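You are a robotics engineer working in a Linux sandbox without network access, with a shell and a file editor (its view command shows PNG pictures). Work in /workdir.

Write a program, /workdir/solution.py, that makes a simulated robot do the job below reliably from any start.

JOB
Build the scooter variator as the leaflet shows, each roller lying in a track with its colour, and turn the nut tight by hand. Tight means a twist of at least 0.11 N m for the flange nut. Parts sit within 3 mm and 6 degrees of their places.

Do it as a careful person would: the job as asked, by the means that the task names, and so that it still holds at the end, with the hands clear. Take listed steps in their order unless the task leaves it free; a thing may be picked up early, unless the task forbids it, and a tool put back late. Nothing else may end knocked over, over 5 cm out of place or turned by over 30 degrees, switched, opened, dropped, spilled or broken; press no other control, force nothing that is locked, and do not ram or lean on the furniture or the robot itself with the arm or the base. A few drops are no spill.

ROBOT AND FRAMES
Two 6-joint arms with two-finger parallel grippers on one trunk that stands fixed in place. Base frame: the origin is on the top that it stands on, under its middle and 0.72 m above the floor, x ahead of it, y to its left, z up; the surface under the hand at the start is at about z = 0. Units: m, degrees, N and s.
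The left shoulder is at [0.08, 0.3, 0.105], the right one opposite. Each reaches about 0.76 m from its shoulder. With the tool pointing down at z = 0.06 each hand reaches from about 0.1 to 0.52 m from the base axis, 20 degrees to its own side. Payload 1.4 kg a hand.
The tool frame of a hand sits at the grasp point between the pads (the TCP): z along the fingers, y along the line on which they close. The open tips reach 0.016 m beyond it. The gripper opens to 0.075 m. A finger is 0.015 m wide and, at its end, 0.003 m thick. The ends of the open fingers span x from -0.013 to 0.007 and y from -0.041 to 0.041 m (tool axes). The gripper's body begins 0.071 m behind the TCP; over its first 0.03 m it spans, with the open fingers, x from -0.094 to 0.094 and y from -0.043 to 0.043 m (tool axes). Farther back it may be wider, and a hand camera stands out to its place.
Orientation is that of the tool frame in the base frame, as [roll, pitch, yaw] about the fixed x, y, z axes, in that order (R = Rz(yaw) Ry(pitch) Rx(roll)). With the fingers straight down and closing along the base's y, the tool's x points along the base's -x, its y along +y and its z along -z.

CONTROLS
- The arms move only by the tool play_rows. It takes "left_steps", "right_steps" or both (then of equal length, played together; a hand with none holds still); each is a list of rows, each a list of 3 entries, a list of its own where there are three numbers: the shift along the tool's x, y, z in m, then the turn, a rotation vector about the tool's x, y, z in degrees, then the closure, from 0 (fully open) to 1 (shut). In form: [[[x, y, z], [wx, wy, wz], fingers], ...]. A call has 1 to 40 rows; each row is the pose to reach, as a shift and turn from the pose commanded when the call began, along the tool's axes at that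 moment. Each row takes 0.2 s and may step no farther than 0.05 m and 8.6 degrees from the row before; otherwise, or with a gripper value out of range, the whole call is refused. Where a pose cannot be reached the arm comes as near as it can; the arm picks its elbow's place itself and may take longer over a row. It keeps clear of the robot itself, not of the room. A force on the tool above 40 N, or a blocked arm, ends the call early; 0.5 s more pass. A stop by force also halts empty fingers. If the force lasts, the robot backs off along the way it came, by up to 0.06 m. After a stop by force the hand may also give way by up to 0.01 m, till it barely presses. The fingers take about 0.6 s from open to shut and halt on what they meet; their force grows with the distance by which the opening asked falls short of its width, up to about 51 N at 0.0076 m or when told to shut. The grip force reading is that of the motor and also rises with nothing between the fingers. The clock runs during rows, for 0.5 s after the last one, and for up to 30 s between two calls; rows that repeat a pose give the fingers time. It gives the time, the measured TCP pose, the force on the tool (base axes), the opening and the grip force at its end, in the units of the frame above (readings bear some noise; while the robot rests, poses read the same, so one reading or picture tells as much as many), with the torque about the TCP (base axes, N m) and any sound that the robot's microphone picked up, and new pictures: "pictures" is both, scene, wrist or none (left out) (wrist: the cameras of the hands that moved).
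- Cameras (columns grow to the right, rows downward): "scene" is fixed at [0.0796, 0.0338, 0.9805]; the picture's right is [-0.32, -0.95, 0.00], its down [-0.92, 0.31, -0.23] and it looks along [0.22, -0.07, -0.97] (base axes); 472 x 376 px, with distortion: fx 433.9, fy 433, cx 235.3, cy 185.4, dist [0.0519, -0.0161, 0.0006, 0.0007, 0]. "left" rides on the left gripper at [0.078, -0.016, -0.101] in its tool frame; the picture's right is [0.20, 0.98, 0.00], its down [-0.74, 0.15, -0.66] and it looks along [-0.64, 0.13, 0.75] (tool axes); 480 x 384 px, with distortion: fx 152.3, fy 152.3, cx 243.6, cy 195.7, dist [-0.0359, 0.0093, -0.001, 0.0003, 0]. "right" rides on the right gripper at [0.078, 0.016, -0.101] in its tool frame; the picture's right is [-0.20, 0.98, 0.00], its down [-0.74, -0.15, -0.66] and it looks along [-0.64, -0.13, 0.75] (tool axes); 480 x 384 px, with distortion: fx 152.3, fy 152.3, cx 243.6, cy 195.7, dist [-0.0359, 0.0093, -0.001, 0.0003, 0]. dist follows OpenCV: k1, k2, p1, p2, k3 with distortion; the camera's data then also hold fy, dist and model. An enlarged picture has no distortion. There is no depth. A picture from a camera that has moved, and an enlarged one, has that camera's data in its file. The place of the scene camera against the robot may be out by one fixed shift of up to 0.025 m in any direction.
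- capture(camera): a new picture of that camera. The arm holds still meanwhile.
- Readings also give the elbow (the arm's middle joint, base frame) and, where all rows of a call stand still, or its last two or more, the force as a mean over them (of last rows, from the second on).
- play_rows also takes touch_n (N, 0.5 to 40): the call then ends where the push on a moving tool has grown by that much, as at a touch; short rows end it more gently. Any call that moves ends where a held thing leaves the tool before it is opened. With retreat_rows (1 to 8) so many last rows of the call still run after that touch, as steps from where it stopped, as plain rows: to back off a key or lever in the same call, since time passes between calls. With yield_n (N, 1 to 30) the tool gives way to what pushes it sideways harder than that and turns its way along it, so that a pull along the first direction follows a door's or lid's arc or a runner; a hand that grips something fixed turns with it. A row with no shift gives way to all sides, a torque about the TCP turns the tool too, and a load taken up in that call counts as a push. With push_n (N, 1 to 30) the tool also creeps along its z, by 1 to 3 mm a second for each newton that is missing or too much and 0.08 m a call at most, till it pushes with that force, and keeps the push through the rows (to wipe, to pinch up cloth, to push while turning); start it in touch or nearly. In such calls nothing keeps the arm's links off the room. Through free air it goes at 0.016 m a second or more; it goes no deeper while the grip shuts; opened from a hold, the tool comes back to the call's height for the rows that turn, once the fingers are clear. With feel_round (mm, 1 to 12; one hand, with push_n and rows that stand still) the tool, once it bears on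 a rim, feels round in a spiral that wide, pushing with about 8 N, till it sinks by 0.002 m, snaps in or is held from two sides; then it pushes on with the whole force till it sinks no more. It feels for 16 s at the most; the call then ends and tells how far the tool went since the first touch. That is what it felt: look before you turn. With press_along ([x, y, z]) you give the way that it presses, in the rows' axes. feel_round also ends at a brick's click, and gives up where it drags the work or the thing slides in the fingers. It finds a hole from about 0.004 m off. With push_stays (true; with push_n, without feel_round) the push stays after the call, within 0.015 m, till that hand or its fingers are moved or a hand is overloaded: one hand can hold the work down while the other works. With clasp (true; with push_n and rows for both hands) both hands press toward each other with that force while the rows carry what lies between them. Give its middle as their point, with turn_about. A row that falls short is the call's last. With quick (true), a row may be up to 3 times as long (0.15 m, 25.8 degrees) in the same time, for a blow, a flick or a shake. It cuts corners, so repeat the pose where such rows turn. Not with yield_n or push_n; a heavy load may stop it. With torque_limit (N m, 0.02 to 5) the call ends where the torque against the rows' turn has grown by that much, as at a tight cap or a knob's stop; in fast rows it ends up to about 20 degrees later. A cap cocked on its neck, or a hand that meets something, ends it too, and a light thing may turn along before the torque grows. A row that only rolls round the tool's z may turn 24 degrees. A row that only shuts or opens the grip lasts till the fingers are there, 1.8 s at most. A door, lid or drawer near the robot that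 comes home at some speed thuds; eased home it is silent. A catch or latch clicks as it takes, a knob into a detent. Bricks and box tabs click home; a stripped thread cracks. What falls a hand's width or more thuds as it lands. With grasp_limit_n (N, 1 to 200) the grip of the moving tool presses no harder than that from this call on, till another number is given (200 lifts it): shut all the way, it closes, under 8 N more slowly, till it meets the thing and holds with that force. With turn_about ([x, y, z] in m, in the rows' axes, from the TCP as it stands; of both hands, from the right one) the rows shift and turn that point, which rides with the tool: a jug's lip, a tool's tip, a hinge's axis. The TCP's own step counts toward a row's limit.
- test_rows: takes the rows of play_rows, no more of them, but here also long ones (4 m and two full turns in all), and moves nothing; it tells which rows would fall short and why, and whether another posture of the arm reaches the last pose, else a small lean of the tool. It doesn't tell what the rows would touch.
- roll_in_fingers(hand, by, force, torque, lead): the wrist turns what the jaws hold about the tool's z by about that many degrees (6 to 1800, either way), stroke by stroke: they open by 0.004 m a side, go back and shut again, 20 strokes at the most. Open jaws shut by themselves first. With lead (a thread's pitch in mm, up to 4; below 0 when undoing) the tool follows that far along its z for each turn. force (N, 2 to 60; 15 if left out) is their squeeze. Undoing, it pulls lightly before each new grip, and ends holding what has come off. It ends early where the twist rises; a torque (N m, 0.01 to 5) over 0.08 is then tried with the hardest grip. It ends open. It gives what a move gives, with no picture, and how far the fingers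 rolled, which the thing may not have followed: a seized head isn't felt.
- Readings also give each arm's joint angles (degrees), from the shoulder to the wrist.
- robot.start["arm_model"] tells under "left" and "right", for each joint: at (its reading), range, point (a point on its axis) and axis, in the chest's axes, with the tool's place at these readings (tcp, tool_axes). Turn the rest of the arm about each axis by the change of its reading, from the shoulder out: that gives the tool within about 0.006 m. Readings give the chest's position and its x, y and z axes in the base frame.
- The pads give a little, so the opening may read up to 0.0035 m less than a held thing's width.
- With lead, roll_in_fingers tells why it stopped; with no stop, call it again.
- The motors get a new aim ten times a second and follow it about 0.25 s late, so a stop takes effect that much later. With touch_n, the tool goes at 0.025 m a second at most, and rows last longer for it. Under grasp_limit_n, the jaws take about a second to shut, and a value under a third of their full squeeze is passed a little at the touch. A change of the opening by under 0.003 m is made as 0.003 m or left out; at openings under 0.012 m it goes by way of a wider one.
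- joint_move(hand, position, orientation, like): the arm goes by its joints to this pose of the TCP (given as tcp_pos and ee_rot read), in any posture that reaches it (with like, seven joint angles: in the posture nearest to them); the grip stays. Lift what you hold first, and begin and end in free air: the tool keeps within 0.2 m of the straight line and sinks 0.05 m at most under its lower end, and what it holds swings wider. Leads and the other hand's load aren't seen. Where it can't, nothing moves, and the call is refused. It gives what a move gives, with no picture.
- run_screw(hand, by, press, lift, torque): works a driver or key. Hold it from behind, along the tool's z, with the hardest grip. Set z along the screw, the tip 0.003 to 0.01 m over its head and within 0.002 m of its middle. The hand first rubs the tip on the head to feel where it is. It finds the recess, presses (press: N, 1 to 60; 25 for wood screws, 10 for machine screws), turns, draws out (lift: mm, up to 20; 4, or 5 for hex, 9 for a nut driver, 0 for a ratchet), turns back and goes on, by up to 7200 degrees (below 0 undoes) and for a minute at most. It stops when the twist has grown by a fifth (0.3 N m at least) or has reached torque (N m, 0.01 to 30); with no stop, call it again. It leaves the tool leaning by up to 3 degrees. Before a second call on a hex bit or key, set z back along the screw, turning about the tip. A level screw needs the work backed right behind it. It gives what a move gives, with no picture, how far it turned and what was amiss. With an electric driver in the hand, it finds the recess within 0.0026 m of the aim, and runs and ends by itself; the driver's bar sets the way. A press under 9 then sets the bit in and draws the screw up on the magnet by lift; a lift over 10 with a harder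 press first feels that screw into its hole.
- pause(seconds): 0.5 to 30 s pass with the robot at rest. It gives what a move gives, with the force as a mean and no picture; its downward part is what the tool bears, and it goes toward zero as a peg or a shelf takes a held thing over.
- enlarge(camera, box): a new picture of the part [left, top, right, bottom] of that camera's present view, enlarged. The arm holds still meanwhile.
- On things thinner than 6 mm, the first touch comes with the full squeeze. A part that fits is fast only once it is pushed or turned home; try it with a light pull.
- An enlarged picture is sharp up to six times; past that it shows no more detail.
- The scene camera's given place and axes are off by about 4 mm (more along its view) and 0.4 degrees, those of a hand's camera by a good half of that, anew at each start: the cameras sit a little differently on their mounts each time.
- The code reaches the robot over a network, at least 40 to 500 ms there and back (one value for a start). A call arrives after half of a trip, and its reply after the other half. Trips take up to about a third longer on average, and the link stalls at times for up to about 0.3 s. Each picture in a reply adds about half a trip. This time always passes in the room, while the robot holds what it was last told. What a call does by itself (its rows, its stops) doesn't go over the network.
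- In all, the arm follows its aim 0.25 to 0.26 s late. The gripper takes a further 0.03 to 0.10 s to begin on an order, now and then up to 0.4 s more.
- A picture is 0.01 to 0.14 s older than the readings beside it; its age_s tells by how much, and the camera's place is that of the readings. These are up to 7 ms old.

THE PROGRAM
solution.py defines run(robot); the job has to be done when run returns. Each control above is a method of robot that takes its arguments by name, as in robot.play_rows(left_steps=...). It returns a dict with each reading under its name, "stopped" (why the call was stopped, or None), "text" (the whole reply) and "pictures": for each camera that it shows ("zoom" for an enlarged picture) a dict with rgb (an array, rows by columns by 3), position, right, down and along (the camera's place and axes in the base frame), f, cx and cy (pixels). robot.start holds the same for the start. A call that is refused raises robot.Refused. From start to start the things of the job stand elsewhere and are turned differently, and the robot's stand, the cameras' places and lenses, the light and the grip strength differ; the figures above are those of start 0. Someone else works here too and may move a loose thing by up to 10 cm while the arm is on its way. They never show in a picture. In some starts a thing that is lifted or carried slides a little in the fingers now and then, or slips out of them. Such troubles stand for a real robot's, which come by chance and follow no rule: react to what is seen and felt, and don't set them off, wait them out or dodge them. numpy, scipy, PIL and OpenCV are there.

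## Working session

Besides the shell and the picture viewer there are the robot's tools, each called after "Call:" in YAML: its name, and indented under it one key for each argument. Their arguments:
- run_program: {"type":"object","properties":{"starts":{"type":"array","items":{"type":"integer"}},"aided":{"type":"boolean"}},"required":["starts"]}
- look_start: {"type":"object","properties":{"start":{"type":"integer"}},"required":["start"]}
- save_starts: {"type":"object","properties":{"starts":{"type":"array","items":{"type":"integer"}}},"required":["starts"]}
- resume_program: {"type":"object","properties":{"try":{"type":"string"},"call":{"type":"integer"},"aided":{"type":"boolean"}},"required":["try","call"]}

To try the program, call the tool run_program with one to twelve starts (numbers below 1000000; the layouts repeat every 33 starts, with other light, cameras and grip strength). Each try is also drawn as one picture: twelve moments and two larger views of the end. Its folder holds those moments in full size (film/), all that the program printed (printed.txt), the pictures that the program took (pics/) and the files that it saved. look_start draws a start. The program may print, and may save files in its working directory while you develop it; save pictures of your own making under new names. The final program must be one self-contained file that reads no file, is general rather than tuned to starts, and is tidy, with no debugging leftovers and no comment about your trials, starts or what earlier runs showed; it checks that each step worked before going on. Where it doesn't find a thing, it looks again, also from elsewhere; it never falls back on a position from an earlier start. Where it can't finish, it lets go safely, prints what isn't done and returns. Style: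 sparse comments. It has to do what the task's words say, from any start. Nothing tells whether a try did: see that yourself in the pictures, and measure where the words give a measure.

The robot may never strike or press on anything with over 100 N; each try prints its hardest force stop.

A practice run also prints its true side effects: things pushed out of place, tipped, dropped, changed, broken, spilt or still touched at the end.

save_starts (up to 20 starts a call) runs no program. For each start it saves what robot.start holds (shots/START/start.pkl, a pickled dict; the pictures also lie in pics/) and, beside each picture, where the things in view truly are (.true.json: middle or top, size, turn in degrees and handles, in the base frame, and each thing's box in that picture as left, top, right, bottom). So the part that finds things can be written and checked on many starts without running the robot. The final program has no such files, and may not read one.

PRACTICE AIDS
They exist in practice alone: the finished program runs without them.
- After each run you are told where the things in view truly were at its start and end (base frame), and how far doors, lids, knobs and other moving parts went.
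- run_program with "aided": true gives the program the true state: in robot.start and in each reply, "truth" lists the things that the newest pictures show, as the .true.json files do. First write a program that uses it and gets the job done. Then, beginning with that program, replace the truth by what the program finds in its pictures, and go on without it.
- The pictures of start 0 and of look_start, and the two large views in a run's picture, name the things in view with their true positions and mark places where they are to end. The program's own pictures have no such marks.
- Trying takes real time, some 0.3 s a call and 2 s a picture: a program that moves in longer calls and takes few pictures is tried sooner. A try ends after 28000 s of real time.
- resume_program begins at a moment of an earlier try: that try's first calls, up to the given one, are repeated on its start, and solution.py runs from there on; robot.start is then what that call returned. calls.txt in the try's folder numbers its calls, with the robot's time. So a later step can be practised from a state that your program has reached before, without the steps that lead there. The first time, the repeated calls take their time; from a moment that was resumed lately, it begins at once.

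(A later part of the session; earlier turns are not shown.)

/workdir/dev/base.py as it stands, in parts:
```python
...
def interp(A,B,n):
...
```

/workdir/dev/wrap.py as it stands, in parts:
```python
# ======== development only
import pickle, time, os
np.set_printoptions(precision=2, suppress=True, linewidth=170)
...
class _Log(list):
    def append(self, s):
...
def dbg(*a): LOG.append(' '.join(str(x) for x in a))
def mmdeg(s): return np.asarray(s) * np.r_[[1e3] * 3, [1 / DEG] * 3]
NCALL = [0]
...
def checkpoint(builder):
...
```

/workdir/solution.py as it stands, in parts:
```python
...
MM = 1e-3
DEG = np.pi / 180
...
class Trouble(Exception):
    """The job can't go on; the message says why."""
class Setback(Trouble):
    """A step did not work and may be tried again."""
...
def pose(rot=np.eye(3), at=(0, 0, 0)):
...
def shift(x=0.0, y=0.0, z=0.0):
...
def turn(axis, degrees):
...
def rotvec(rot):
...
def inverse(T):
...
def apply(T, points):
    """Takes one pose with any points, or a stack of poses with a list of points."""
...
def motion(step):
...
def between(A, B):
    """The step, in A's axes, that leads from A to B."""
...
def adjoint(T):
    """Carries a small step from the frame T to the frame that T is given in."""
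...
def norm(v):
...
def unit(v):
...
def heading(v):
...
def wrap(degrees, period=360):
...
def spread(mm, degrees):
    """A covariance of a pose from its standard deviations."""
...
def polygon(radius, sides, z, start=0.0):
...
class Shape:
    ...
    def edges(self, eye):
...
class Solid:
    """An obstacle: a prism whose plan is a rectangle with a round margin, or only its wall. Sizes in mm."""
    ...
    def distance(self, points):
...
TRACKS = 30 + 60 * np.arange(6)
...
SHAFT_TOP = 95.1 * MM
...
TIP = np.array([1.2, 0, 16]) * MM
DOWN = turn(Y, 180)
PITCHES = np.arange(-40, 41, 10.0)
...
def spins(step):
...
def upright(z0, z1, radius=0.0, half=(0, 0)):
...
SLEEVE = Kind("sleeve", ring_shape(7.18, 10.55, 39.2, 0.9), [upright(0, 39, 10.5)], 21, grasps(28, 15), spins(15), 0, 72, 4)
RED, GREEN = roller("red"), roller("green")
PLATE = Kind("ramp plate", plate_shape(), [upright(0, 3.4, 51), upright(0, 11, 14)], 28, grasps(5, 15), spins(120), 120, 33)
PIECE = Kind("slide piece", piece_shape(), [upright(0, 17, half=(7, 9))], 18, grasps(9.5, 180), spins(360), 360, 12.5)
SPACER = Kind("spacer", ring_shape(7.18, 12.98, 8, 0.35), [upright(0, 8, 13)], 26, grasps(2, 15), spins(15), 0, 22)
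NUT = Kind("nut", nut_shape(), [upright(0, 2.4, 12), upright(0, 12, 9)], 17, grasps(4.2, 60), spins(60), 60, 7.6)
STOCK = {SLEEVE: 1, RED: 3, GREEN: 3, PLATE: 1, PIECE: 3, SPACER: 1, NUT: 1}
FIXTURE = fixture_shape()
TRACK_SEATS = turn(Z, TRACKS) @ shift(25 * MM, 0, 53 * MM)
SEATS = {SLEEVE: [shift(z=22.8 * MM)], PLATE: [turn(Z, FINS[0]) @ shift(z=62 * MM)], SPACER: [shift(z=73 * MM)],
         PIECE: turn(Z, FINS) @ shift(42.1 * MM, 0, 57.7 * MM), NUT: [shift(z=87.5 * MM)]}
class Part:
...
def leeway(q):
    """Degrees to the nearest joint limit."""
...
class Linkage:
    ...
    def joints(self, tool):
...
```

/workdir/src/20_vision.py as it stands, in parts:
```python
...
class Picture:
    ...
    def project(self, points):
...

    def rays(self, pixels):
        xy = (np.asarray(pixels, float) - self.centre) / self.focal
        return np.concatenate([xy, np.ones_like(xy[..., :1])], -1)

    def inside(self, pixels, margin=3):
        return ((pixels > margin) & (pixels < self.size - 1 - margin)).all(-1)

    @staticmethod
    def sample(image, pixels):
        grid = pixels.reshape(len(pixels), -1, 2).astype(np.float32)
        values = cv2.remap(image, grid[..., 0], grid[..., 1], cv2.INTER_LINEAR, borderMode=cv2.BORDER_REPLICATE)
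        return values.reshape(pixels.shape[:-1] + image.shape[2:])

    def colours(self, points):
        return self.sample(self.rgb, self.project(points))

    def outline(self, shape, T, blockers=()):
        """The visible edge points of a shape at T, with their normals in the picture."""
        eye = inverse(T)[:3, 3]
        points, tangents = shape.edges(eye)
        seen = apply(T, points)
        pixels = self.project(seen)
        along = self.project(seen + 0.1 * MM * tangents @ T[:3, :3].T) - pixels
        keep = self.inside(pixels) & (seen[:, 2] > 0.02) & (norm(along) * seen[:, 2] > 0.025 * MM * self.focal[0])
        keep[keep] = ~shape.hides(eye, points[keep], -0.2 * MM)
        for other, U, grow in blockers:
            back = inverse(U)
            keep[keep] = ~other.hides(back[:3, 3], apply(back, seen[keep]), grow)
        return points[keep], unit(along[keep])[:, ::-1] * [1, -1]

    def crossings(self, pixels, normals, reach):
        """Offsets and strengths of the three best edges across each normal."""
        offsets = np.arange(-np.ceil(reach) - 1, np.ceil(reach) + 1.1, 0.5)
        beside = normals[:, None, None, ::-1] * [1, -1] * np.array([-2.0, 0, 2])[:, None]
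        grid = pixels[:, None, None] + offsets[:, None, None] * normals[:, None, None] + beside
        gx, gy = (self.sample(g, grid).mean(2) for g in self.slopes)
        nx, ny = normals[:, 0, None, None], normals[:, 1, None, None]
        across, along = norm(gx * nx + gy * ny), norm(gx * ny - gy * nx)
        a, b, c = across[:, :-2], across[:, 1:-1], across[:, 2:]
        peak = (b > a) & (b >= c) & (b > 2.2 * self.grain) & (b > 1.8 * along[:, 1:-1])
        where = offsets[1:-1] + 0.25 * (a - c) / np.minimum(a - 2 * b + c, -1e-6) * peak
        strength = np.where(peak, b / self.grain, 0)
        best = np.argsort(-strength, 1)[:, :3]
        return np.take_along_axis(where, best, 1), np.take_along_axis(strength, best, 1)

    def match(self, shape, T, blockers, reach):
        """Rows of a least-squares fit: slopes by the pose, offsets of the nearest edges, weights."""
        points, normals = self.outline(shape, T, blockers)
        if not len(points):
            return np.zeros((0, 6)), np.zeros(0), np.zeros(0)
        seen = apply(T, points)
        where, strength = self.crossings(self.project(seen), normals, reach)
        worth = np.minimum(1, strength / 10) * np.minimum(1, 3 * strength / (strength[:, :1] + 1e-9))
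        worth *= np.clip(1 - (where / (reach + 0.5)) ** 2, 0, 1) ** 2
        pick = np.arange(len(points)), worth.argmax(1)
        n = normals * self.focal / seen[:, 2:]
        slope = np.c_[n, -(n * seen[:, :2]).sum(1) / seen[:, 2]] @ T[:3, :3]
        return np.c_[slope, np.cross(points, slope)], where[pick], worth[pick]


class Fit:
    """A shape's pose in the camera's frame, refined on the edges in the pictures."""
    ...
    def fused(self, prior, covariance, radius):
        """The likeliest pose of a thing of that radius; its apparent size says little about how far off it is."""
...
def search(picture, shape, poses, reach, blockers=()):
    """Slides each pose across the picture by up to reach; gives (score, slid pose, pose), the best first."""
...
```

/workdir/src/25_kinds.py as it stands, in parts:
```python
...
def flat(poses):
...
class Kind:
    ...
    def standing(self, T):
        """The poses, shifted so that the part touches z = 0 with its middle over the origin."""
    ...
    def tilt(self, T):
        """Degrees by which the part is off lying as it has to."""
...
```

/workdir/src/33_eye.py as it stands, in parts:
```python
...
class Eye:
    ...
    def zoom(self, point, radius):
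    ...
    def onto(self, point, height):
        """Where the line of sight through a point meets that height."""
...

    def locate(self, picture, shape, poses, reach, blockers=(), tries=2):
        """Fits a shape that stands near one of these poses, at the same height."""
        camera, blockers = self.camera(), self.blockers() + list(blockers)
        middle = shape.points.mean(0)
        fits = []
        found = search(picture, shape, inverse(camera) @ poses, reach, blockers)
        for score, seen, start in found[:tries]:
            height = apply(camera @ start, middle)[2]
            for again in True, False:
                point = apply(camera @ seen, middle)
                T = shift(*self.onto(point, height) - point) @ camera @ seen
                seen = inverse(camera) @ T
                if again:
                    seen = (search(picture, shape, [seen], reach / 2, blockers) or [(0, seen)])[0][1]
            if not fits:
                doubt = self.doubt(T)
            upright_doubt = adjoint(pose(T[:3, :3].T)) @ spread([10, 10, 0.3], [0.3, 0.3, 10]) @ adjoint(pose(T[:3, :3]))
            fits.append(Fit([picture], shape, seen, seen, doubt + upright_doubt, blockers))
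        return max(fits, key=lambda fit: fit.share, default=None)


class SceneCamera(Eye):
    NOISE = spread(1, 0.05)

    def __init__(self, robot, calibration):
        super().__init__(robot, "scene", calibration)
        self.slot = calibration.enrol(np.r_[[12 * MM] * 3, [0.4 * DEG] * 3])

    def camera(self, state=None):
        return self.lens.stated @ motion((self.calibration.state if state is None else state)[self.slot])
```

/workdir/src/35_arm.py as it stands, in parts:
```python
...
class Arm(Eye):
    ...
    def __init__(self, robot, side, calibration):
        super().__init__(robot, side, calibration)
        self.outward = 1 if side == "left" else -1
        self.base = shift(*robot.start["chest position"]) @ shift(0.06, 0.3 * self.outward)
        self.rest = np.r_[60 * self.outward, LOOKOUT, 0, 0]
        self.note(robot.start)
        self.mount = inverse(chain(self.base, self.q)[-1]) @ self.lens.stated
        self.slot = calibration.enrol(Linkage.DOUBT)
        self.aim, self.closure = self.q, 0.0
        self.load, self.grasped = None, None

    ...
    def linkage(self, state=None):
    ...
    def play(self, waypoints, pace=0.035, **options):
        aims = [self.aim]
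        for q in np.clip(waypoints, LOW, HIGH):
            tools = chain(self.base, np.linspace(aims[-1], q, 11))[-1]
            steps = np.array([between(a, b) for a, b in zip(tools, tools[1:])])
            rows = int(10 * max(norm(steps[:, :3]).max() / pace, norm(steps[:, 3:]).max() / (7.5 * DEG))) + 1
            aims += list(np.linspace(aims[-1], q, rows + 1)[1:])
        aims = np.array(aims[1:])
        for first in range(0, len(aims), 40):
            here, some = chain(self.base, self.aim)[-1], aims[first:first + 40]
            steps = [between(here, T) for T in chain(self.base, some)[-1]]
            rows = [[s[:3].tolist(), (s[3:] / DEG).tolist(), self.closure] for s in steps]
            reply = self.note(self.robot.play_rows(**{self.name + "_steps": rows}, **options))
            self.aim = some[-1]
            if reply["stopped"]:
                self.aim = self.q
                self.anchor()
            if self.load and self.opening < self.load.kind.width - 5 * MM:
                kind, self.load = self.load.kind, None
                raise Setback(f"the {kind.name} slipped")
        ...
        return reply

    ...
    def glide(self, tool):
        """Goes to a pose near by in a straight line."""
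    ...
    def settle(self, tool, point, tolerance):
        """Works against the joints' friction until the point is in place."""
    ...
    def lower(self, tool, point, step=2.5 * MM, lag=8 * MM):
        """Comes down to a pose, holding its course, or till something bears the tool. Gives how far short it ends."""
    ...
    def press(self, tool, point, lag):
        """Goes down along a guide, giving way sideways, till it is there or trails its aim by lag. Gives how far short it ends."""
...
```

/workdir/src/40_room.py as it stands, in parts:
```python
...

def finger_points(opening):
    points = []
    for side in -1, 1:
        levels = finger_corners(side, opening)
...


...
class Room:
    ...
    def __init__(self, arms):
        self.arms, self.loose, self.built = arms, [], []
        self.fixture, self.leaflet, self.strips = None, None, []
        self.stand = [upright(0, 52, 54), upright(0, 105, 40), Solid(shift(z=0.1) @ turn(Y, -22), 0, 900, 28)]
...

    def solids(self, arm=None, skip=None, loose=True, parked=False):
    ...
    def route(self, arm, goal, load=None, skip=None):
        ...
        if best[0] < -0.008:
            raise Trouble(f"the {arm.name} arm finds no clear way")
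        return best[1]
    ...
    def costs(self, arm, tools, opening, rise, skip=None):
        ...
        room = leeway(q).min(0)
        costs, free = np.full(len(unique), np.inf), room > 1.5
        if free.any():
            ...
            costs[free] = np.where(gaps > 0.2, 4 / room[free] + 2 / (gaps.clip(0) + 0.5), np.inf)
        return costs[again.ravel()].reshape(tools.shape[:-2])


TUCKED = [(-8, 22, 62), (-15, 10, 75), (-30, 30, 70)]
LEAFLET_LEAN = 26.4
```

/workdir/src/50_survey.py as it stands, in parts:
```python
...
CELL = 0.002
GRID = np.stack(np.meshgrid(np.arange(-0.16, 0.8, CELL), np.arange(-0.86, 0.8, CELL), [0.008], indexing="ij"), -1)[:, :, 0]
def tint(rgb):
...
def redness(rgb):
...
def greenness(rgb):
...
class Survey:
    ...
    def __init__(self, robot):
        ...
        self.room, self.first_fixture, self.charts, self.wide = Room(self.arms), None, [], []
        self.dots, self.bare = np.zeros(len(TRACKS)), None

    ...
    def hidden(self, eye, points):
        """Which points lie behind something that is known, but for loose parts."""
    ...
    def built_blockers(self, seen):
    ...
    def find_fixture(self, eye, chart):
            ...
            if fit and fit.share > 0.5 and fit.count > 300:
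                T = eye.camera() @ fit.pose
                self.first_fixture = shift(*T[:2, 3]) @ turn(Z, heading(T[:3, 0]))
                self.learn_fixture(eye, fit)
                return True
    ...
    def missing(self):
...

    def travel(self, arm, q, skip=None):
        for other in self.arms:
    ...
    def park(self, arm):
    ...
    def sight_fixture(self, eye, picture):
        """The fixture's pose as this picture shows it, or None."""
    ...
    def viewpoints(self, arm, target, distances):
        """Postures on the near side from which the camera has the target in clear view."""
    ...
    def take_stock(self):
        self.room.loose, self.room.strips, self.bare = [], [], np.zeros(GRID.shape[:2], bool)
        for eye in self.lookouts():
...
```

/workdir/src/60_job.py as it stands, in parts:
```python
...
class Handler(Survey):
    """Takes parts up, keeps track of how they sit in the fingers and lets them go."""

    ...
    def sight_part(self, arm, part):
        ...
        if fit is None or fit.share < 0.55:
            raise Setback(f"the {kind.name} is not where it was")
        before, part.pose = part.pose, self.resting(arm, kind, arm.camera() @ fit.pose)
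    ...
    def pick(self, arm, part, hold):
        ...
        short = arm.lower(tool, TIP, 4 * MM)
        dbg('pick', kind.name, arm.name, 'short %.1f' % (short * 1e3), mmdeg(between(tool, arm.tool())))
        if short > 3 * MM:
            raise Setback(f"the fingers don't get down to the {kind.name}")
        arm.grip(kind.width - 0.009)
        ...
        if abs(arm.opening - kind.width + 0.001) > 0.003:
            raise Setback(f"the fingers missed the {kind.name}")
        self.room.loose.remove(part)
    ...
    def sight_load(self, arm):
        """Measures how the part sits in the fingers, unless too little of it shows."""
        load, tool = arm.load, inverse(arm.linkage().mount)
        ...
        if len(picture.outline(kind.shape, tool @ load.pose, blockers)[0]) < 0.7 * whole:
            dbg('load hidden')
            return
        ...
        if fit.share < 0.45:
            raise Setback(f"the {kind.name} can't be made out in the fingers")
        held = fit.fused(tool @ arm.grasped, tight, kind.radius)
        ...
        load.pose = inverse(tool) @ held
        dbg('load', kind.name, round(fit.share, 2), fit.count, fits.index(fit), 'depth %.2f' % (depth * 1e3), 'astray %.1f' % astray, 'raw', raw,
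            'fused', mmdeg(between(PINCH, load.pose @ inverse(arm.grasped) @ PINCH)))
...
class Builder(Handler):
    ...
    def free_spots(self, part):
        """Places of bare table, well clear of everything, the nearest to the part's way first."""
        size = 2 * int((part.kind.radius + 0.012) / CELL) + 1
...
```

```bash
cd /workdir && python - <<'E'
import re
def sub(p,a,b,n=1):
    s=open(p).read(); assert s.count(a)>=1,(p,a); open(p,'w').write(s.replace(a,b) if n==0 else s.replace(a,b,n))
# vision: contrast
sub('src/20_vision.py','''    def crossings(self''','''    def contrast(self, shape, T):
        """The share of a shape's silhouette along which it differs from what lies around."""
        seen = apply(T, shape.edges(inverse(T)[:3, 3])[0])
        corners = cv2.convexHull(self.project(seen).astype(np.float32))[:, 0]
        corners = np.vstack([corners, corners[:1]])
        run = np.r_[0, norm(np.diff(corners, axis=0)).cumsum()]
        rim = np.stack([np.interp(np.linspace(0, run[-1], 48, endpoint=False), run, c) for c in corners.T], -1)
        out = unit(rim - rim.mean(0)) * max(2, 1.8 * MM * self.focal[0] / seen[:, 2].mean())
        inner, outer = (np.log(self.sample(self.rgb, rim + k * out) + 6) for k in (-1, 1.5))
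        return (norm(inner - outer) > 0.2).mean()

    def crossings(self''')
# eye.locate
s=open('src/33_eye.py').read()
a=s.index('    def locate('); b=s.index('class SceneCamera')
s=s[:a]+'''    def locate(self, picture, shape, poses, reach, tries=2, free=False):
        """Fits a shape near one of these poses; unless free, at its height and tilt. The fit's place is in the base frame."""
        camera, blockers, middle = self.camera(), self.blockers(), shape.points.mean(0)
        slack = spread([10, 10, 6], 12) if free else spread([10, 10, 0.3], [0.3, 0.3, 10])

        def levelled(seen, start):
            T = camera @ seen
            rot = turn(Z, rotvec(T @ inverse(start))[2] / DEG) @ pose(start[:3, :3])
            return shift(*self.onto(apply(T, middle), apply(start, middle)[2]) - apply(rot, middle)) @ rot

        fits = []
        for _, seen, start in search(picture, shape, inverse(camera) @ poses, reach, blockers)[:tries]:
            start = camera @ start
            for _, seen, _ in search(picture, shape, [inverse(camera) @ levelled(seen, start)], reach / 2, blockers):
                T = levelled(seen, start)
                carry, seen = adjoint(pose(T[:3, :3].T)), inverse(camera) @ T
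                fit = Fit([picture], shape, seen, seen, self.doubt(T) + carry @ slack @ carry.T, blockers)
                fit.place = camera @ fit.pose if free else levelled(fit.pose, start)
                fits.append(fit)
        return max(fits, key=lambda fit: fit.share, default=None)


'''+s[b:]
open('src/33_eye.py','w').write(s)
# arm
sub('src/35_arm.py','self.load, self.grasped = None, None','self.load, self.width, self.grasped, self.depth_bias = None, 0.0, None, None')
sub('src/35_arm.py','self.load.kind.width - 5 * MM','self.width - 5 * MM')
# room
sub('src/40_room.py','self.fixture, self.leaflet, self.strips = None, None, []','self.fixture, self.leaflet, self.strips, self.failures = None, None, [], []')
sub('src/40_room.py','raise Trouble(f"the {arm.name} arm finds no clear way")','raise Setback(f"the {arm.name} arm finds no clear way")')
sub('src/40_room.py','''        return costs[again.ravel()]''','''        for T in self.failures:
            costs += 2 * ((norm(unique[:, :2, 3] - T[:2, 3]) < 0.02) & ((unique[:, :3, :3] * T[:3, :3]).sum((1, 2)) > 2.85))
        return costs[again.ravel()] + lean(tools.reshape(-1, 4, 4)) / 25
XX''')
s=open('src/40_room.py').read()
s=s.replace('''        return costs[again.ravel()] + lean(tools.reshape(-1, 4, 4)) / 25
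XX.reshape(tools.shape[:-2])''','''        return costs[again.ravel()].reshape(tools.shape[:-2]) + lean(tools) / 25''')
s=s.replace('''        costs, free = np.full(len(unique), np.inf), room > 1.5''','''        costs, free = np.full(len(unique), np.inf), (room > 1.5) & (lean(unique) < 55)''')
s=s.replace('''

TUCKED = [(-8, 22, 62), (-15, 10, 75), (-30, 30, 70)]
LEAFLET_LEAN = 26.4
''','')
s=s.replace('''

def finger_points(''','''TUCKED = [(-8, 22, 62), (-15, 10, 75), (-30, 30, 70)]
LEAFLET_LEAN = 26.4


def lean(tools):
    """Degrees by which each tool pose is off the vertical."""
    return np.arccos(np.clip(-tools[..., 2, 2], -1, 1)) / DEG


def finger_points(''',1)
open('src/40_room.py','w').write(s)
# survey
s=open('src/50_survey.py').read()
a=s.index('    @staticmethod\n    def resting'); b=s.index('    def travel(')
s=s[:a]+'''    @staticmethod
    def lying_at(eye, spot, kind, levels):
        """A part's poses in all its lies, on tops of these heights, on the line of sight through a spot."""
        return np.vstack([shift(*eye.onto(spot, level + apply(lie[0], kind.middle)[2])[:2], level) @ lie
                          for level in levels for lie in kind.lies])

    def identify(self, eye, picture, spot, kinds, levels):
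        """The part that shows best at a spot, or None."""
        best = 0.6, None
        for kind in kinds:
            fit = eye.locate(picture, kind.shape, self.lying_at(eye, spot, kind, levels), 0.008 + kind.radius / 2, 3)
            if fit and fit.share > 0.5: dbg('ident', eye.name, kind.name, '%.2f' % fit.share, 'contrast %.2f' % picture.contrast(kind.shape, fit.pose), 'tilt', kind.tilt(fit.place).round(), apply(fit.place, kind.middle) * 1e3)
            if fit and fit.share > best[0] and picture.contrast(kind.shape, fit.pose) > 0.7:
                best = fit.share, Part(kind, fit.place)
        return best[1]

    def book(self, part):
        """Notes a part that was missing, unless a closer look has found none there."""
        rivals = self.room.loose + [other for other in self.absent if other.kind is part.kind]
        if part.kind in self.missing() and all(norm(part.middle() - other.middle()) > 0.011 for other in rivals):
            self.room.loose.append(part)
            if part.kind in ROLLERS and abs(part.heights().min() - GROOVE) < 1 * MM:
                self.room.strips.append(Solid(part.pose, -19, -6.5, half=(22, 30)))

    def find_parts(self, eye, chart):
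        red, green = redness(chart.rgb), greenness(chart.rgb)
        brass = np.clip((-tint(chart.rgb)[..., 1] - 0.25) / 0.2, 0, 1) * (1 - green) * (1 - red)
        for image, size, kinds in [(red, 0.01, [RED]), (green, 0.01, [GREEN]), (brass, 0.045, [PLATE]),
                                   (chart.odd, 0.01, [SLEEVE, PIECE, SPACER, NUT])]:
            spots, misses = chart.spots(image, size, 0.255), 0
            spots = spots[np.min([norm((spots - arm.base[:3, 3])[:, :2]) for arm in self.arms], 0) < 0.62]
            for spot in spots[~self.hidden(eye, spots)]:
                if not set(kinds) & set(self.missing()) or misses >= 6:
                    break
                known = [s for part in self.room.loose for s in part.solids()] + self.room.strips * (len(kinds) > 1)
                ray = np.array([eye.onto(spot, z) for z in np.arange(0.002, 0.04, 0.004)])
                if any(s.distance(ray).min() < 0.004 for s in known):
                    continue
                on_strip = kinds[0] in ROLLERS and np.nan_to_num(chart.at(chart.odd, spot + polygon(0.016, 12, 0))).mean() > 0.6
                part = self.identify(eye, eye.zoom(spot, kinds[0].radius + 0.022), spot, kinds, [GROOVE * on_strip])
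                misses += part is None
                if part:
                    self.book(part)

'''+s[b:]
s=s.replace('self.dots, self.bare = np.zeros(len(TRACKS)), None','self.dots, self.bare, self.absent = np.zeros(len(TRACKS)), None, []')
s=s.replace('''                T = eye.camera() @ fit.pose
                self.first_fixture = shift(*T[:2, 3]) @ turn(Z, heading(T[:3, 0]))
''','''                self.first_fixture = fit.place
''')
s=s.replace('self.room.loose, self.room.strips, self.bare = [], [], np.zeros(GRID.shape[:2], bool)','self.room.loose, self.bare = [], np.zeros(GRID.shape[:2], bool)')
open('src/50_survey.py','w').write(s)
E
cat > src/60_handle.py <<'E'


# ---------------------------------------------------------------- handling

HOVER = 0.035
PLAY = 0.011
PINCH = shift(*TIP - 0.004 * Z)


class Way:
    """Which arm takes which part and how; with a stop, the part is put down there and not fitted."""

    def __init__(self, cost, arm, part, width, hold, stop=None):
        self.cost, self.arm, self.part, self.width, self.hold, self.stop = cost, arm, part, width, hold, stop


def cheapest(ways):
    return min(ways, key=lambda way: way.cost)


class Handler(Survey):
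    """Takes parts up, keeps track of how they sit in the fingers and lets them go."""

    def table_costs(self, arm, tools, width, part):
        return self.room.costs(arm, tools, width + PLAY, HOVER, part)

    def sight_part(self, arm, part):
        """Looks at a loose part from close by and corrects its pose. Tells whether it lies as was thought."""
        kind, spot = part.kind, part.middle()
        picture, reach = arm.zoom(spot, kind.radius + 0.02), 0.008 + kind.radius / 2
        near = shift(*spot) @ turn(Z, [0] if kind.axis[2] else [-8, 0, 8]) @ shift(*-spot) @ part.pose
        lies = self.lying_at(arm, spot, kind, [0, GROOVE] if kind in ROLLERS else [0])
        fits = []
        for poses, free, handicap in (near, False, 0), (lies, False, 0.06), (np.vstack([near, lies]), True, 0.12):
            fit = arm.locate(picture, kind.shape, poses, reach, 3, free)
            if fit and fit.share > 0.55:
                fits.append((fit.share - handicap, handicap, fit))
            if handicap and any(share > 0.72 for share, _, _ in fits):
                break
        dbg('table', kind.name, *['%.2f/%.2f' % (f.share, h) for _, h, f in fits])
        if not fits:
            self.room.loose.remove(part)
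            self.absent.append(part)
            raise Setback(f"the {kind.name} is not where it was")
        _, handicap, fit = max(fits, key=lambda f: f[0])
        dbg('   moved', mmdeg(between(part.pose, fit.place)), 'contrast %.2f' % picture.contrast(kind.shape, fit.pose), 'tilt', kind.tilt(fit.place).round(), apply(fit.place, kind.middle) * 1e3)
        step, part.pose = between(part.pose, fit.place), fit.place
        self.room.strips = [strip for strip in self.room.strips if strip.distance(part.middle()) > 0]
        return norm(step[3:]) < 25 * DEG

    def pick(self, way):
        """Lifts the part; gives False if it turns out to call for another grasp."""
        arm, part, hold, kind = way.arm, way.part, way.hold, way.part.kind
        arm.grip(way.width + PLAY)
        self.travel(arm, arm.linkage().joints(shift(z=HOVER) @ part.pose @ hold))
        for _ in range(2):
            if not self.sight_part(arm, part) or np.isinf(self.table_costs(arm, (part.pose @ hold)[None], way.width, part)[0]):
                return False
            tool = part.pose @ hold
            above = shift(z=part.heights().max() + 0.005 - apply(tool, TIP)[2]) @ tool
            arm.glide(above)
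        arm.settle(above, TIP, 1 * MM)
        short = arm.lower(tool, TIP, 4 * MM)
        dbg('pick', kind.name, arm.name, 'short %.1f' % (short * 1e3), mmdeg(between(tool, arm.tool())))
        if short > 3 * MM:
            raise Setback(f"the fingers don't get down to the {kind.name}")
        arm.grip(way.width - 0.009)
        arm.play([arm.aim] * 2)
        if abs(arm.opening - way.width + 0.001) > 0.003:
            raise Setback(f"the fingers missed the {kind.name}")
        self.room.loose.remove(part)
        arm.grasped = inverse(hold @ motion(between(tool, arm.tool()) * [1, 0, 1, 0, 1, 0]))
        arm.load, arm.width, arm.depth_bias = Part(kind, arm.grasped), way.width, None
        self.sight_load(arm)
        on_shaft = norm((part.middle() - self.fixture()[:3, 3])[:2]) < 0.008
        arm.glide(shift(z=max(HOVER, on_shaft * (SHAFT_TOP + 0.01 - part.heights().min()))) @ tool)
        self.sight_load(arm)
        return True

    def sight_load(self, arm):
        """Measures how the part sits in the fingers, unless too little of it shows."""
        load, tool = arm.load, inverse(arm.linkage().mount)
        kind = load.kind
        picture = arm.zoom(apply(arm.tool() @ load.pose, kind.middle), kind.radius + 0.008)
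        blockers = arm.blockers()[:1]
        whole = len(picture.outline(kind.shape, tool @ load.pose, blockers)[0])
        blockers.append((FIXTURE, inverse(arm.camera()) @ self.fixture(), 1 * MM))
        if len(picture.outline(kind.shape, tool @ load.pose, blockers)[0]) < 0.7 * whole:
            dbg('load hidden')
            return
        carry = adjoint(inverse(arm.grasped) @ PINCH)
        spin = spread(0, [0, 0, 4 * (kind in (SLEEVE, PLATE, SPACER))])
        tight = carry @ spread([1, 0.2, 0.8], [0.3, 1.5, 0.3]) @ carry.T + spin
        slack = carry @ spread([4, 0.2, 4], [0.3, 12, 0.3]) @ carry.T + spin
        starts = tool @ PINCH @ turn(Y, np.arange(-24, 25, 6)) @ inverse(PINCH) @ load.pose
        starts = [tool @ load.pose] + [T for _, T, _ in search(picture, kind.shape, starts, 0.008, blockers)[:2]]
        fits = [Fit([picture], kind.shape, T, tool @ load.pose, slack, blockers, 8) for T in starts]
        fit = max(fits, key=lambda f: f.count * (1.15 if f is fits[0] else 1))
        if fit.share < 0.45:
            raise Setback(f"the {kind.name} can't be made out in the fingers")
        raw = mmdeg(between(PINCH, inverse(tool) @ fit.pose @ inverse(arm.grasped) @ PINCH))
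        expected = apply(tool @ arm.grasped, kind.middle)
        depth = (apply(fit.pose, kind.middle) - expected) @ unit(expected)
        held = fit.fused(tool @ arm.grasped, tight, kind.radius)
        points = kind.shape.points
        astray = norm(picture.project(apply(held, points)) - picture.project(apply(fit.pose, points))).mean()
        load.pose = inverse(tool) @ held
        dbg('load', kind.name, round(fit.share, 2), fit.count, fits.index(fit), 'depth %.2f' % (depth * 1e3), 'astray %.1f' % astray, 'raw', raw,
            'fused', mmdeg(between(PINCH, load.pose @ inverse(arm.grasped) @ PINCH)), 'w %.1f' % (arm.opening * 1e3))

    def release(self, arm, rise):
        tool = arm.tool()
        arm.glide(tool)
        arm.load = None
        arm.grip(arm.width + 0.005)
        arm.glide(shift(z=rise) @ tool)

    def free_spots(self, part):
        """Places of bare table, well clear of everything, the nearest to the part's way first."""
        size = 2 * int((part.kind.radius + 0.012) / CELL) + 1
        wide = cv2.erode(self.bare.astype(np.uint8), cv2.getStructuringElement(cv2.MORPH_ELLIPSE, (size, size)))
        spots = GRID[::15, ::15][wide[::15, ::15] > 0]
        gaps = np.min([solid.distance(spots) for solid in self.room.solids(skip=part, parked=True)], 0)
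        spots = spots[(gaps > part.kind.radius + 0.025) & (spots[:, 0] > 0.1)] * [1, 1, 0]
        way = norm(spots - part.middle()) + 1.2 * norm(spots - self.fixture()[:3, 3])
        return spots[np.argsort(way)][:60:3]

    def stops(self, arm, part, width, holds, costs):
        """Ways to put a part down as nearly upright as one of these grasps allows."""
        kind, spots = part.kind, self.free_spots(part)
        turned = DOWN @ turn(Y, PITCHES)[:, None] @ inverse(holds)
        costs = costs + kind.tilt(turned) / 4
        ways = []
        for i, j in enumerate(costs.argmin(1)):
            if len(spots) and costs[i, j] < costs.min() + 5:
                places = flat(pose(at=spots)[:, None] @ spins(30) @ kind.standing(turned[i, j]))
                totals = costs[i, j] + self.table_costs(arm, places @ holds[j], width, part) + 3 * norm(places[:, :3, 3] - part.middle())
                ways += [Way(cost, arm, part, width, holds[j], place) for cost, place in zip(totals, places) if np.isfinite(cost)]
        return ways

    def set_down(self, arm, place):
        kind, tool = arm.load.kind, place @ inverse(arm.load.pose)
        self.travel(arm, arm.linkage().joints(shift(z=HOVER) @ tool))
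        self.sight_load(arm)
        tool = shift(z=-Part(kind, tool @ arm.load.pose).heights().min()) @ tool
        arm.glide(shift(z=0.008) @ tool)
        arm.lower(shift(z=-0.005) @ tool, TIP, lag=7 * MM)
        spot = apply(arm.tool() @ arm.load.pose, kind.middle)
        self.release(arm, HOVER)
        part = self.identify(arm, arm.zoom(spot, kind.radius + 0.025), spot, [kind], [0])
        if part is None:
            raise Setback(f"the {kind.name} did not stay where it was put")
        self.room.loose.append(part)

    def let_go(self, arm):
        """Puts down whatever the hand holds, and opens it."""
        if arm.load:
            part = Part(arm.load.kind, arm.tool() @ arm.load.pose)
            ways = self.stops(arm, part, arm.width, inverse(arm.load.pose)[None], 0)
            if not ways:
                raise Setback(f"there is no place to put the {part.kind.name} down")
            self.set_down(arm, cheapest(ways).stop)
        elif arm.closure:
            arm.grip(arm.opening + 0.008)
E
cat > src/70_job.py <<'E'


# ---------------------------------------------------------------- the job

NUT_HOME = 82 * MM


class Builder(Handler):
    def next_kind(self):
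        built = [part.kind for part in self.room.built]
        return next((kind for kind, count in STOCK.items() if built.count(kind) < count), None)

    def vacant(self, kind, seats):
        taken = [part.pose[:3, 3] for part in self.room.built if part.kind.shape is kind.shape or part.kind in ROLLERS and kind in ROLLERS]
        return flat([seat for seat in seats if all(norm(seat[:3, 3] - place) > 0.012 for place in taken)])

    def seats(self, kind):
        order = np.argsort(-self.dots)
        return self.vacant(kind, TRACK_SEATS[order[:3]] if kind is RED else TRACK_SEATS[order[3:]] if kind is GREEN else SEATS[kind])

    def seat_costs(self, arm, kind, holds):
        """The free seats in all their symmetries, and the cost of each with each grasp."""
        seats = flat(self.seats(kind)[:, None] @ kind.symmetries)
        tools = shift(z=kind.drop) @ self.fixture() @ seats[:, None] @ holds
        costs = self.room.costs(arm, tools, kind.grips[0].width + 0.005, kind.rise)
        if kind in (RED, GREEN, PIECE):
            sight = apply(inverse(self.fixture()) @ tools, np.linspace(TIP, arm.mount[:3, 3], 30)[:16])
            costs += 1.5 * (upright(0, 95, 6).distance(sight).min(-1) < 0.008)
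        return seats, costs

    def direct(self, part, onward):
        grip = part.kind.grips[0]
        costs = np.array([onward[arm] + self.table_costs(arm, part.pose @ grip.holds, grip.width, part) for arm in self.arms])
        side, hold = np.unravel_index(costs.argmin(), costs.shape)
        return Way(costs.min(), self.arms[side], part, grip.width, grip.holds[hold])

    def relay(self, part, onward):
        """The best way to a stop on the table, where the part lies better for taking it anew."""
        kind, ways, later = part.kind, [], {}
        for arm in self.arms:
            for grip in kind.grips if kind.tilt(part.pose) > 5 else kind.grips[:1]:
                costs = self.table_costs(arm, part.pose @ grip.holds, grip.width, part)
                if np.isfinite(costs).any():
                    ways += self.stops(arm, part, grip.width, grip.holds, costs)
        best = Way(np.inf, None, part, 0, None)
        self.room.loose.remove(part)
        for way in sorted(ways, key=lambda way: way.cost):
            if way.cost + 1.5 > best.cost:
                break
            if kind.tilt(way.stop) < 45:
                yaw = 15 * round(heading(way.stop[:3, 1]) / 15 - 6) * (not kind.axis[2])
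                key = (*apply(way.stop, kind.middle)[:2].round(3), yaw)
                if key not in later:
                    later[key] = self.direct(Part(kind, shift(*key[:2]) @ turn(Z, yaw) @ kind.lies[0][0]), onward).cost
                way.cost += later[key]
            best = cheapest([best, way])
        self.room.loose.append(part)
        return best

    def plan(self, kind):
        parts = [part for part in self.room.loose if part.kind is kind]
        if not parts:
            self.absent = []
            raise Setback(f"no {kind.name} is to be seen")
        onward = {arm: self.seat_costs(arm, kind, kind.grips[0].holds)[1].min(0) for arm in self.arms}
        way = cheapest(self.direct(part, onward) for part in parts)
        for part in parts:
            if way.cost > 7 and way.stop is None:
                way = cheapest([way, self.relay(part, onward)])
        if np.isinf(way.cost):
            raise Setback(f"the {kind.name} is out of reach")
        dbg('plan', kind.name, '%.1f' % way.cost, way.arm.name, 'lean', lean(way.part.pose @ way.hold).round(), 'tilt', kind.tilt(way.part.pose).round(),
            *(['RELAY', way.stop[:2, 3], kind.tilt(way.stop).round(), lean(way.stop @ way.hold).round()] if way.stop is not None else []))
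        return way

    def look_at_fixture(self, arm):
        fixture = self.sight_fixture(arm, arm.zoom(apply(self.fixture(), 0.055 * Z), 0.08))
        if fixture is None:
            raise Setback("the fixture can't be made out")
        return fixture

    def line_up(self, arm, seat, bias):
        """Brings the held part just over the mouth of its seat, that far off along the view. Gives the tool's pose in the seat."""
        kind = arm.load.kind
        for attempt in range(4):
            self.sight_load(arm)
            goal, held = self.look_at_fixture(arm) @ seat, arm.load.pose
            goal = goal @ turn(kind.axis, between(goal, arm.tool() @ held)[3:] @ kind.axis / DEG)
            tool = shift(*bias * unit((goal - arm.camera())[:3, 3] * [1, 1, 0])) @ goal @ inverse(held)
            foot, above = held[:3, 3], shift(z=kind.mouth + 0.003) @ tool
            miss = arm.miss(above, foot)[0]
            dbg('aim', kind.name, miss * 1e3, between(above, arm.tool())[3:] / DEG, arm.q.round())
            if attempt and norm(miss[:2]) < 0.7 * MM and norm(between(above, arm.tool())[3:]) < 1.5 * DEG:
                break
            arm.glide(above)
            arm.settle(above, foot, 0.4 * MM)
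        return tool

    def insert(self, arm):
        """Brings the held part into a seat and gives that seat."""
        kind = arm.load.kind
        seats, costs = self.seat_costs(arm, kind, inverse(arm.load.pose)[None])
        if np.isinf(costs.min()):
            raise Setback(f"the {kind.name} can't reach its seat as it is held")
        seat = seats[costs.argmin()]
        self.travel(arm, arm.linkage().joints(shift(z=kind.drop + kind.rise) @ self.fixture() @ seat @ inverse(arm.load.pose)))
        for bias, lag in (0, 18), (0, 24), (1.2, 30), (-1.2, 30), (2.4, 30), (-2.4, 30):
            tool = self.line_up(arm, seat, bias * MM)
            foot = arm.load.pose[:3, 3]
            short = arm.lower(shift(z=max(kind.drop, kind.mouth - 0.006)) @ tool, foot)
            dbg('entered', kind.name, '%.1f' % (short * 1e3), *[m * 1e3 for m in arm.miss(tool, foot)])
            if short < 2 * MM:
                short = arm.press(shift(z=kind.drop or -0.003) @ tool, foot, lag * MM)
                dbg('lowered', kind.name, '%.1f' % (short * 1e3), *[m * 1e3 for m in arm.miss(tool, foot)])
                if short < (2 if kind.drop else 5.5) * MM:
                    return seat
            dbg('BLOCKED', kind.name, bias)
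            arm.glide(shift(z=kind.drop + kind.rise) @ tool)
        raise Setback(f"the {kind.name} doesn't go into its seat")

    def sight_seated(self, arm, kind, seat):
        """The fixture's pose as the camera shows it, and the part's pose in it; None if it isn't at its seat or over it."""
        fixture = self.look_at_fixture(arm)
        seen = inverse(arm.camera()) @ fixture
        blockers = arm.blockers() + [(FIXTURE, seen, 0.3 * MM)] + self.built_blockers(seen)[:sum(STOCK.values()) - 1]
        picture = arm.zoom(apply(fixture @ seat, kind.middle * (0.8 if kind is NUT else 2)), kind.radius + 0.012)
        heights = np.arange(-9 if kind is NUT else -3, 16, 1.5) * MM
        starts = flat(pose(at=heights[:, None] * Z)[:, None] @ seat @ (kind.lies[0] if kind in (PLATE, NUT) else pose()))
        doubt = spread([3, 0.7, 3], 3) if kind in ROLLERS else spread([0.4, 0.4, 2.5], [2, 2, 6])
        fits = [Fit([picture], kind.shape, T, T, doubt, blockers) for _, _, T in search(picture, kind.shape, seen @ starts, 0.001, blockers)[:3]]
        fit = max(fits, key=lambda f: f.share, default=None)
        if fit: dbg('seated', kind.name, round(fit.share, 2), fit.count, mmdeg(between(seat, inverse(seen) @ fit.pose)), (inverse(seen) @ fit.pose)[:3, 3] * 1e3, 'tilt %.1f' % kind.tilt(inverse(seen) @ fit.pose))
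        if fit is None or fit.share < 0.55:
            return fixture, None
        if kind in ROLLERS:
            front = apply(fit.pose, polygon(0.004, 8, 0))
            colour = (redness if kind is RED else greenness)(picture.colours(front)).mean()
            dbg('   colour %.2f' % colour)
            if colour < 0.3:
                return fixture, None
        return fixture, inverse(seen) @ fit.pose

    def overlook(self, arm, count):
        """Brings one hand camera after another to a new view of the fixture."""
        middle = apply(self.fixture(), 0.055 * Z)
        taken = [arm.camera()[:3, 3]]
        for _ in range(count):
            views = [(eye, q) for eye in self.arms for q in self.viewpoints(eye, middle, [0.2, 0.24])]
            if not views:
                return
            places = np.array([(eye.linkage().tool(q) @ eye.mount)[:3, 3] for eye, q in views])
            best = (norm(places[:, None] - taken).min(1).clip(0, 0.15) - 0.7 * norm((places - middle)[:, :2])).argmax()
            taken.append(places[best])
            self.travel(*views[best])
            yield views[best][0]

    def inspect(self, arm, kind, seats):
        """Notes a part that shows at one of these seats: as built if it is home, else as loose."""
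        for seat in seats:
            fixture, T = self.sight_seated(arm, kind, seat)
            if T is not None:
                off = T[:3, 3] - seat[:3, 3]
                own = norm(self.seats(kind)[:, :3, 3] - seat[:3, 3]).min() < 1 * MM
                if own and off[2] < (4 if kind is NUT else 2.2) * MM and norm(off[:2]) < 4 * MM and kind.tilt(T) < 6:
                    self.room.built.append(Part(kind, seat))
                else:
                    dbg('NOT HOME')
                    self.room.loose.append(Part(kind, fixture @ T))
                return True
        return False

    def install(self, kind):
        """Takes a part one step on: to its seat, or to where it can be taken better."""
        way = self.plan(kind)
        self.active = arm = way.arm
        if not self.pick(way):
            return
        checkpoint(self)
        if way.stop is not None:
            return self.set_down(arm, way.stop)
        seat = self.insert(arm)
        self.release(arm, min(kind.rise, 0.03))
        if not (self.inspect(arm, kind, [seat]) or any(self.inspect(eye, kind, [seat]) for eye in self.overlook(arm, 2))):
            raise Setback(f"the {kind.name} doesn't show in its seat")

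    def choose_stroke(self, height, yaw):
        """The arm, its grasp with the nut at yaw 0, and the yaws at which a stroke begins and ends."""
        options, holds = [], NUT.grips[0].holds[::6]
        for sweep in 120, 60:
            yaws = yaw + np.arange(0, 360, 60)[:, None] - np.arange(-5, sweep + 6, (sweep + 10) / 4)
            tools = self.fixture() @ shift(z=height) @ turn(Z, yaws)[:, :, None] @ holds
            for arm in self.arms:
                costs = (self.room.costs(arm, tools, 0.03, 0.015, self.room.built[-1]) + lean(tools) / 25).max(1) + 120 / sweep
                i, j = np.unravel_index(costs.argmin(), costs.shape)
                options.append((costs.min(), arm, shift(z=0.8 * MM) @ holds[j], yaw + 60 * i, yaw + 60 * i - sweep))
        best = min(options, key=lambda option: option[0])
        dbg('stroke', [round(o[0], 1) for o in options], best[1].name, lean(best[2]), best[3:])
        if np.isinf(best[0]):
            raise Trouble("no arm has room to turn the nut")
        return best[1:]

    def sight_nut(self, arm):
        fixture, T = self.sight_seated(arm, NUT, SEATS[NUT][0])
        if T is None:
            raise Setback("the nut can't be made out on the shaft")
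        return fixture, T[2, 3], heading(T[:3, 0])

    def tighten(self):
        fixture, height, yaw = self.sight_nut(self.active)
        arm, hold, begin, end = self.choose_stroke(height, yaw)
        self.active = arm

        def postures(yaws, lift=0.0):
            return arm.linkage().joints(fixture @ shift(z=height + lift) @ turn(Z, yaws) @ hold)

        arm.grip(0.03)
        self.travel(arm, postures(begin, 0.015))
        at, snug = begin, False
        for _ in range(60):
            fixture, height, yaw = self.sight_nut(arm)
            if snug and height < NUT_HOME:
                return arm.glide(shift(z=0.015) @ arm.tool())
            yaw = begin + wrap(yaw - begin, 60)
            if leeway(postures(yaw)) < 0:
                yaw -= 60
            arm.play(postures(np.linspace(at, yaw, 9)[1:], 1 * MM))
            arm.settle(arm.linkage().tool(postures(yaw)), TIP, 0.8 * MM)
            arm.grip(0.006)
            reply = arm.play(postures(np.linspace(yaw, end, 31)[1:], -3 * MM), torque_limit=0.25)
            at = yaw + wrap(heading((inverse(fixture) @ arm.tool() @ inverse(hold))[:3, 0]) - yaw + 60) - 60
            dbg('stroke', arm.opening, arm.twist, at, end)
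            if reply["stopped"]:
                for extra in np.arange(2, 25, 1.5):
                    arm.play([postures(at - extra)] * 2)
                    dbg('twist', extra, arm.twist, arm.q[5], arm.aim[5] - arm.q[5])
                    snug = arm.twist > 0.35
                    if snug:
                        break
            arm.glide(shift(z=1 * MM) @ arm.tool())
            arm.grip(0.03)
        raise Trouble("the nut doesn't get tight")

    def recover(self):
        """Empties the hands and finds out anew where everything is."""
        self.room.failures.append(self.active.tool())
        for arm in self.arms:
            self.let_go(arm)
        if self.next_kind() is None:
            self.room.built.pop()
        kind = self.next_kind()
        self.take_stock()
        if kind in self.missing():
            for eye in self.overlook(self.active, 3):
                if self.inspect(eye, kind, self.vacant(kind, TRACK_SEATS if kind in ROLLERS else SEATS[kind])):
                    self.active = eye
                    break

    def build(self):
        self.active, unsure, setbacks = self.arms[0], False, 0
        for _ in range(80):
            try:
                if unsure:
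                    self.recover()
                unsure, kind = False, self.next_kind()
                checkpoint(self)
                if kind is None:
                    return self.tighten()
                self.install(kind)
            except Setback as setback:
                print("Setback:", setback)
                dbg('SETBACK', setback, 'call', NCALL[0], 'tip', apply(self.active.tool(), TIP) * 1e3, 'fixture', self.fixture()[:2, 3] * 1e3)
                unsure, setbacks = True, setbacks + 1
                if setbacks > 8:
                    raise
        raise Trouble("the parts keep lying wrong")


def run(robot):
    builder = Builder(robot)
    builder.begin()
    dbg('dots', builder.dots, [k.name for k in builder.missing()])
    builder.build()
    for arm in builder.arms:
        builder.park(arm)
    dbg('DONE')
E
rm src/60_job.py; sed -i 's/^import pickle, time, os/import pickle, time, os/' dev/wrap.py; ./mk.sh; python -m pyflakes solution.py 2>/dev/null | head; grep -n "\.rest\b\|\.grasps\|\.turns\|kind.width" src/*.py | grep -v "arm.rest\|self.rest"
```

```text
(no output)
```

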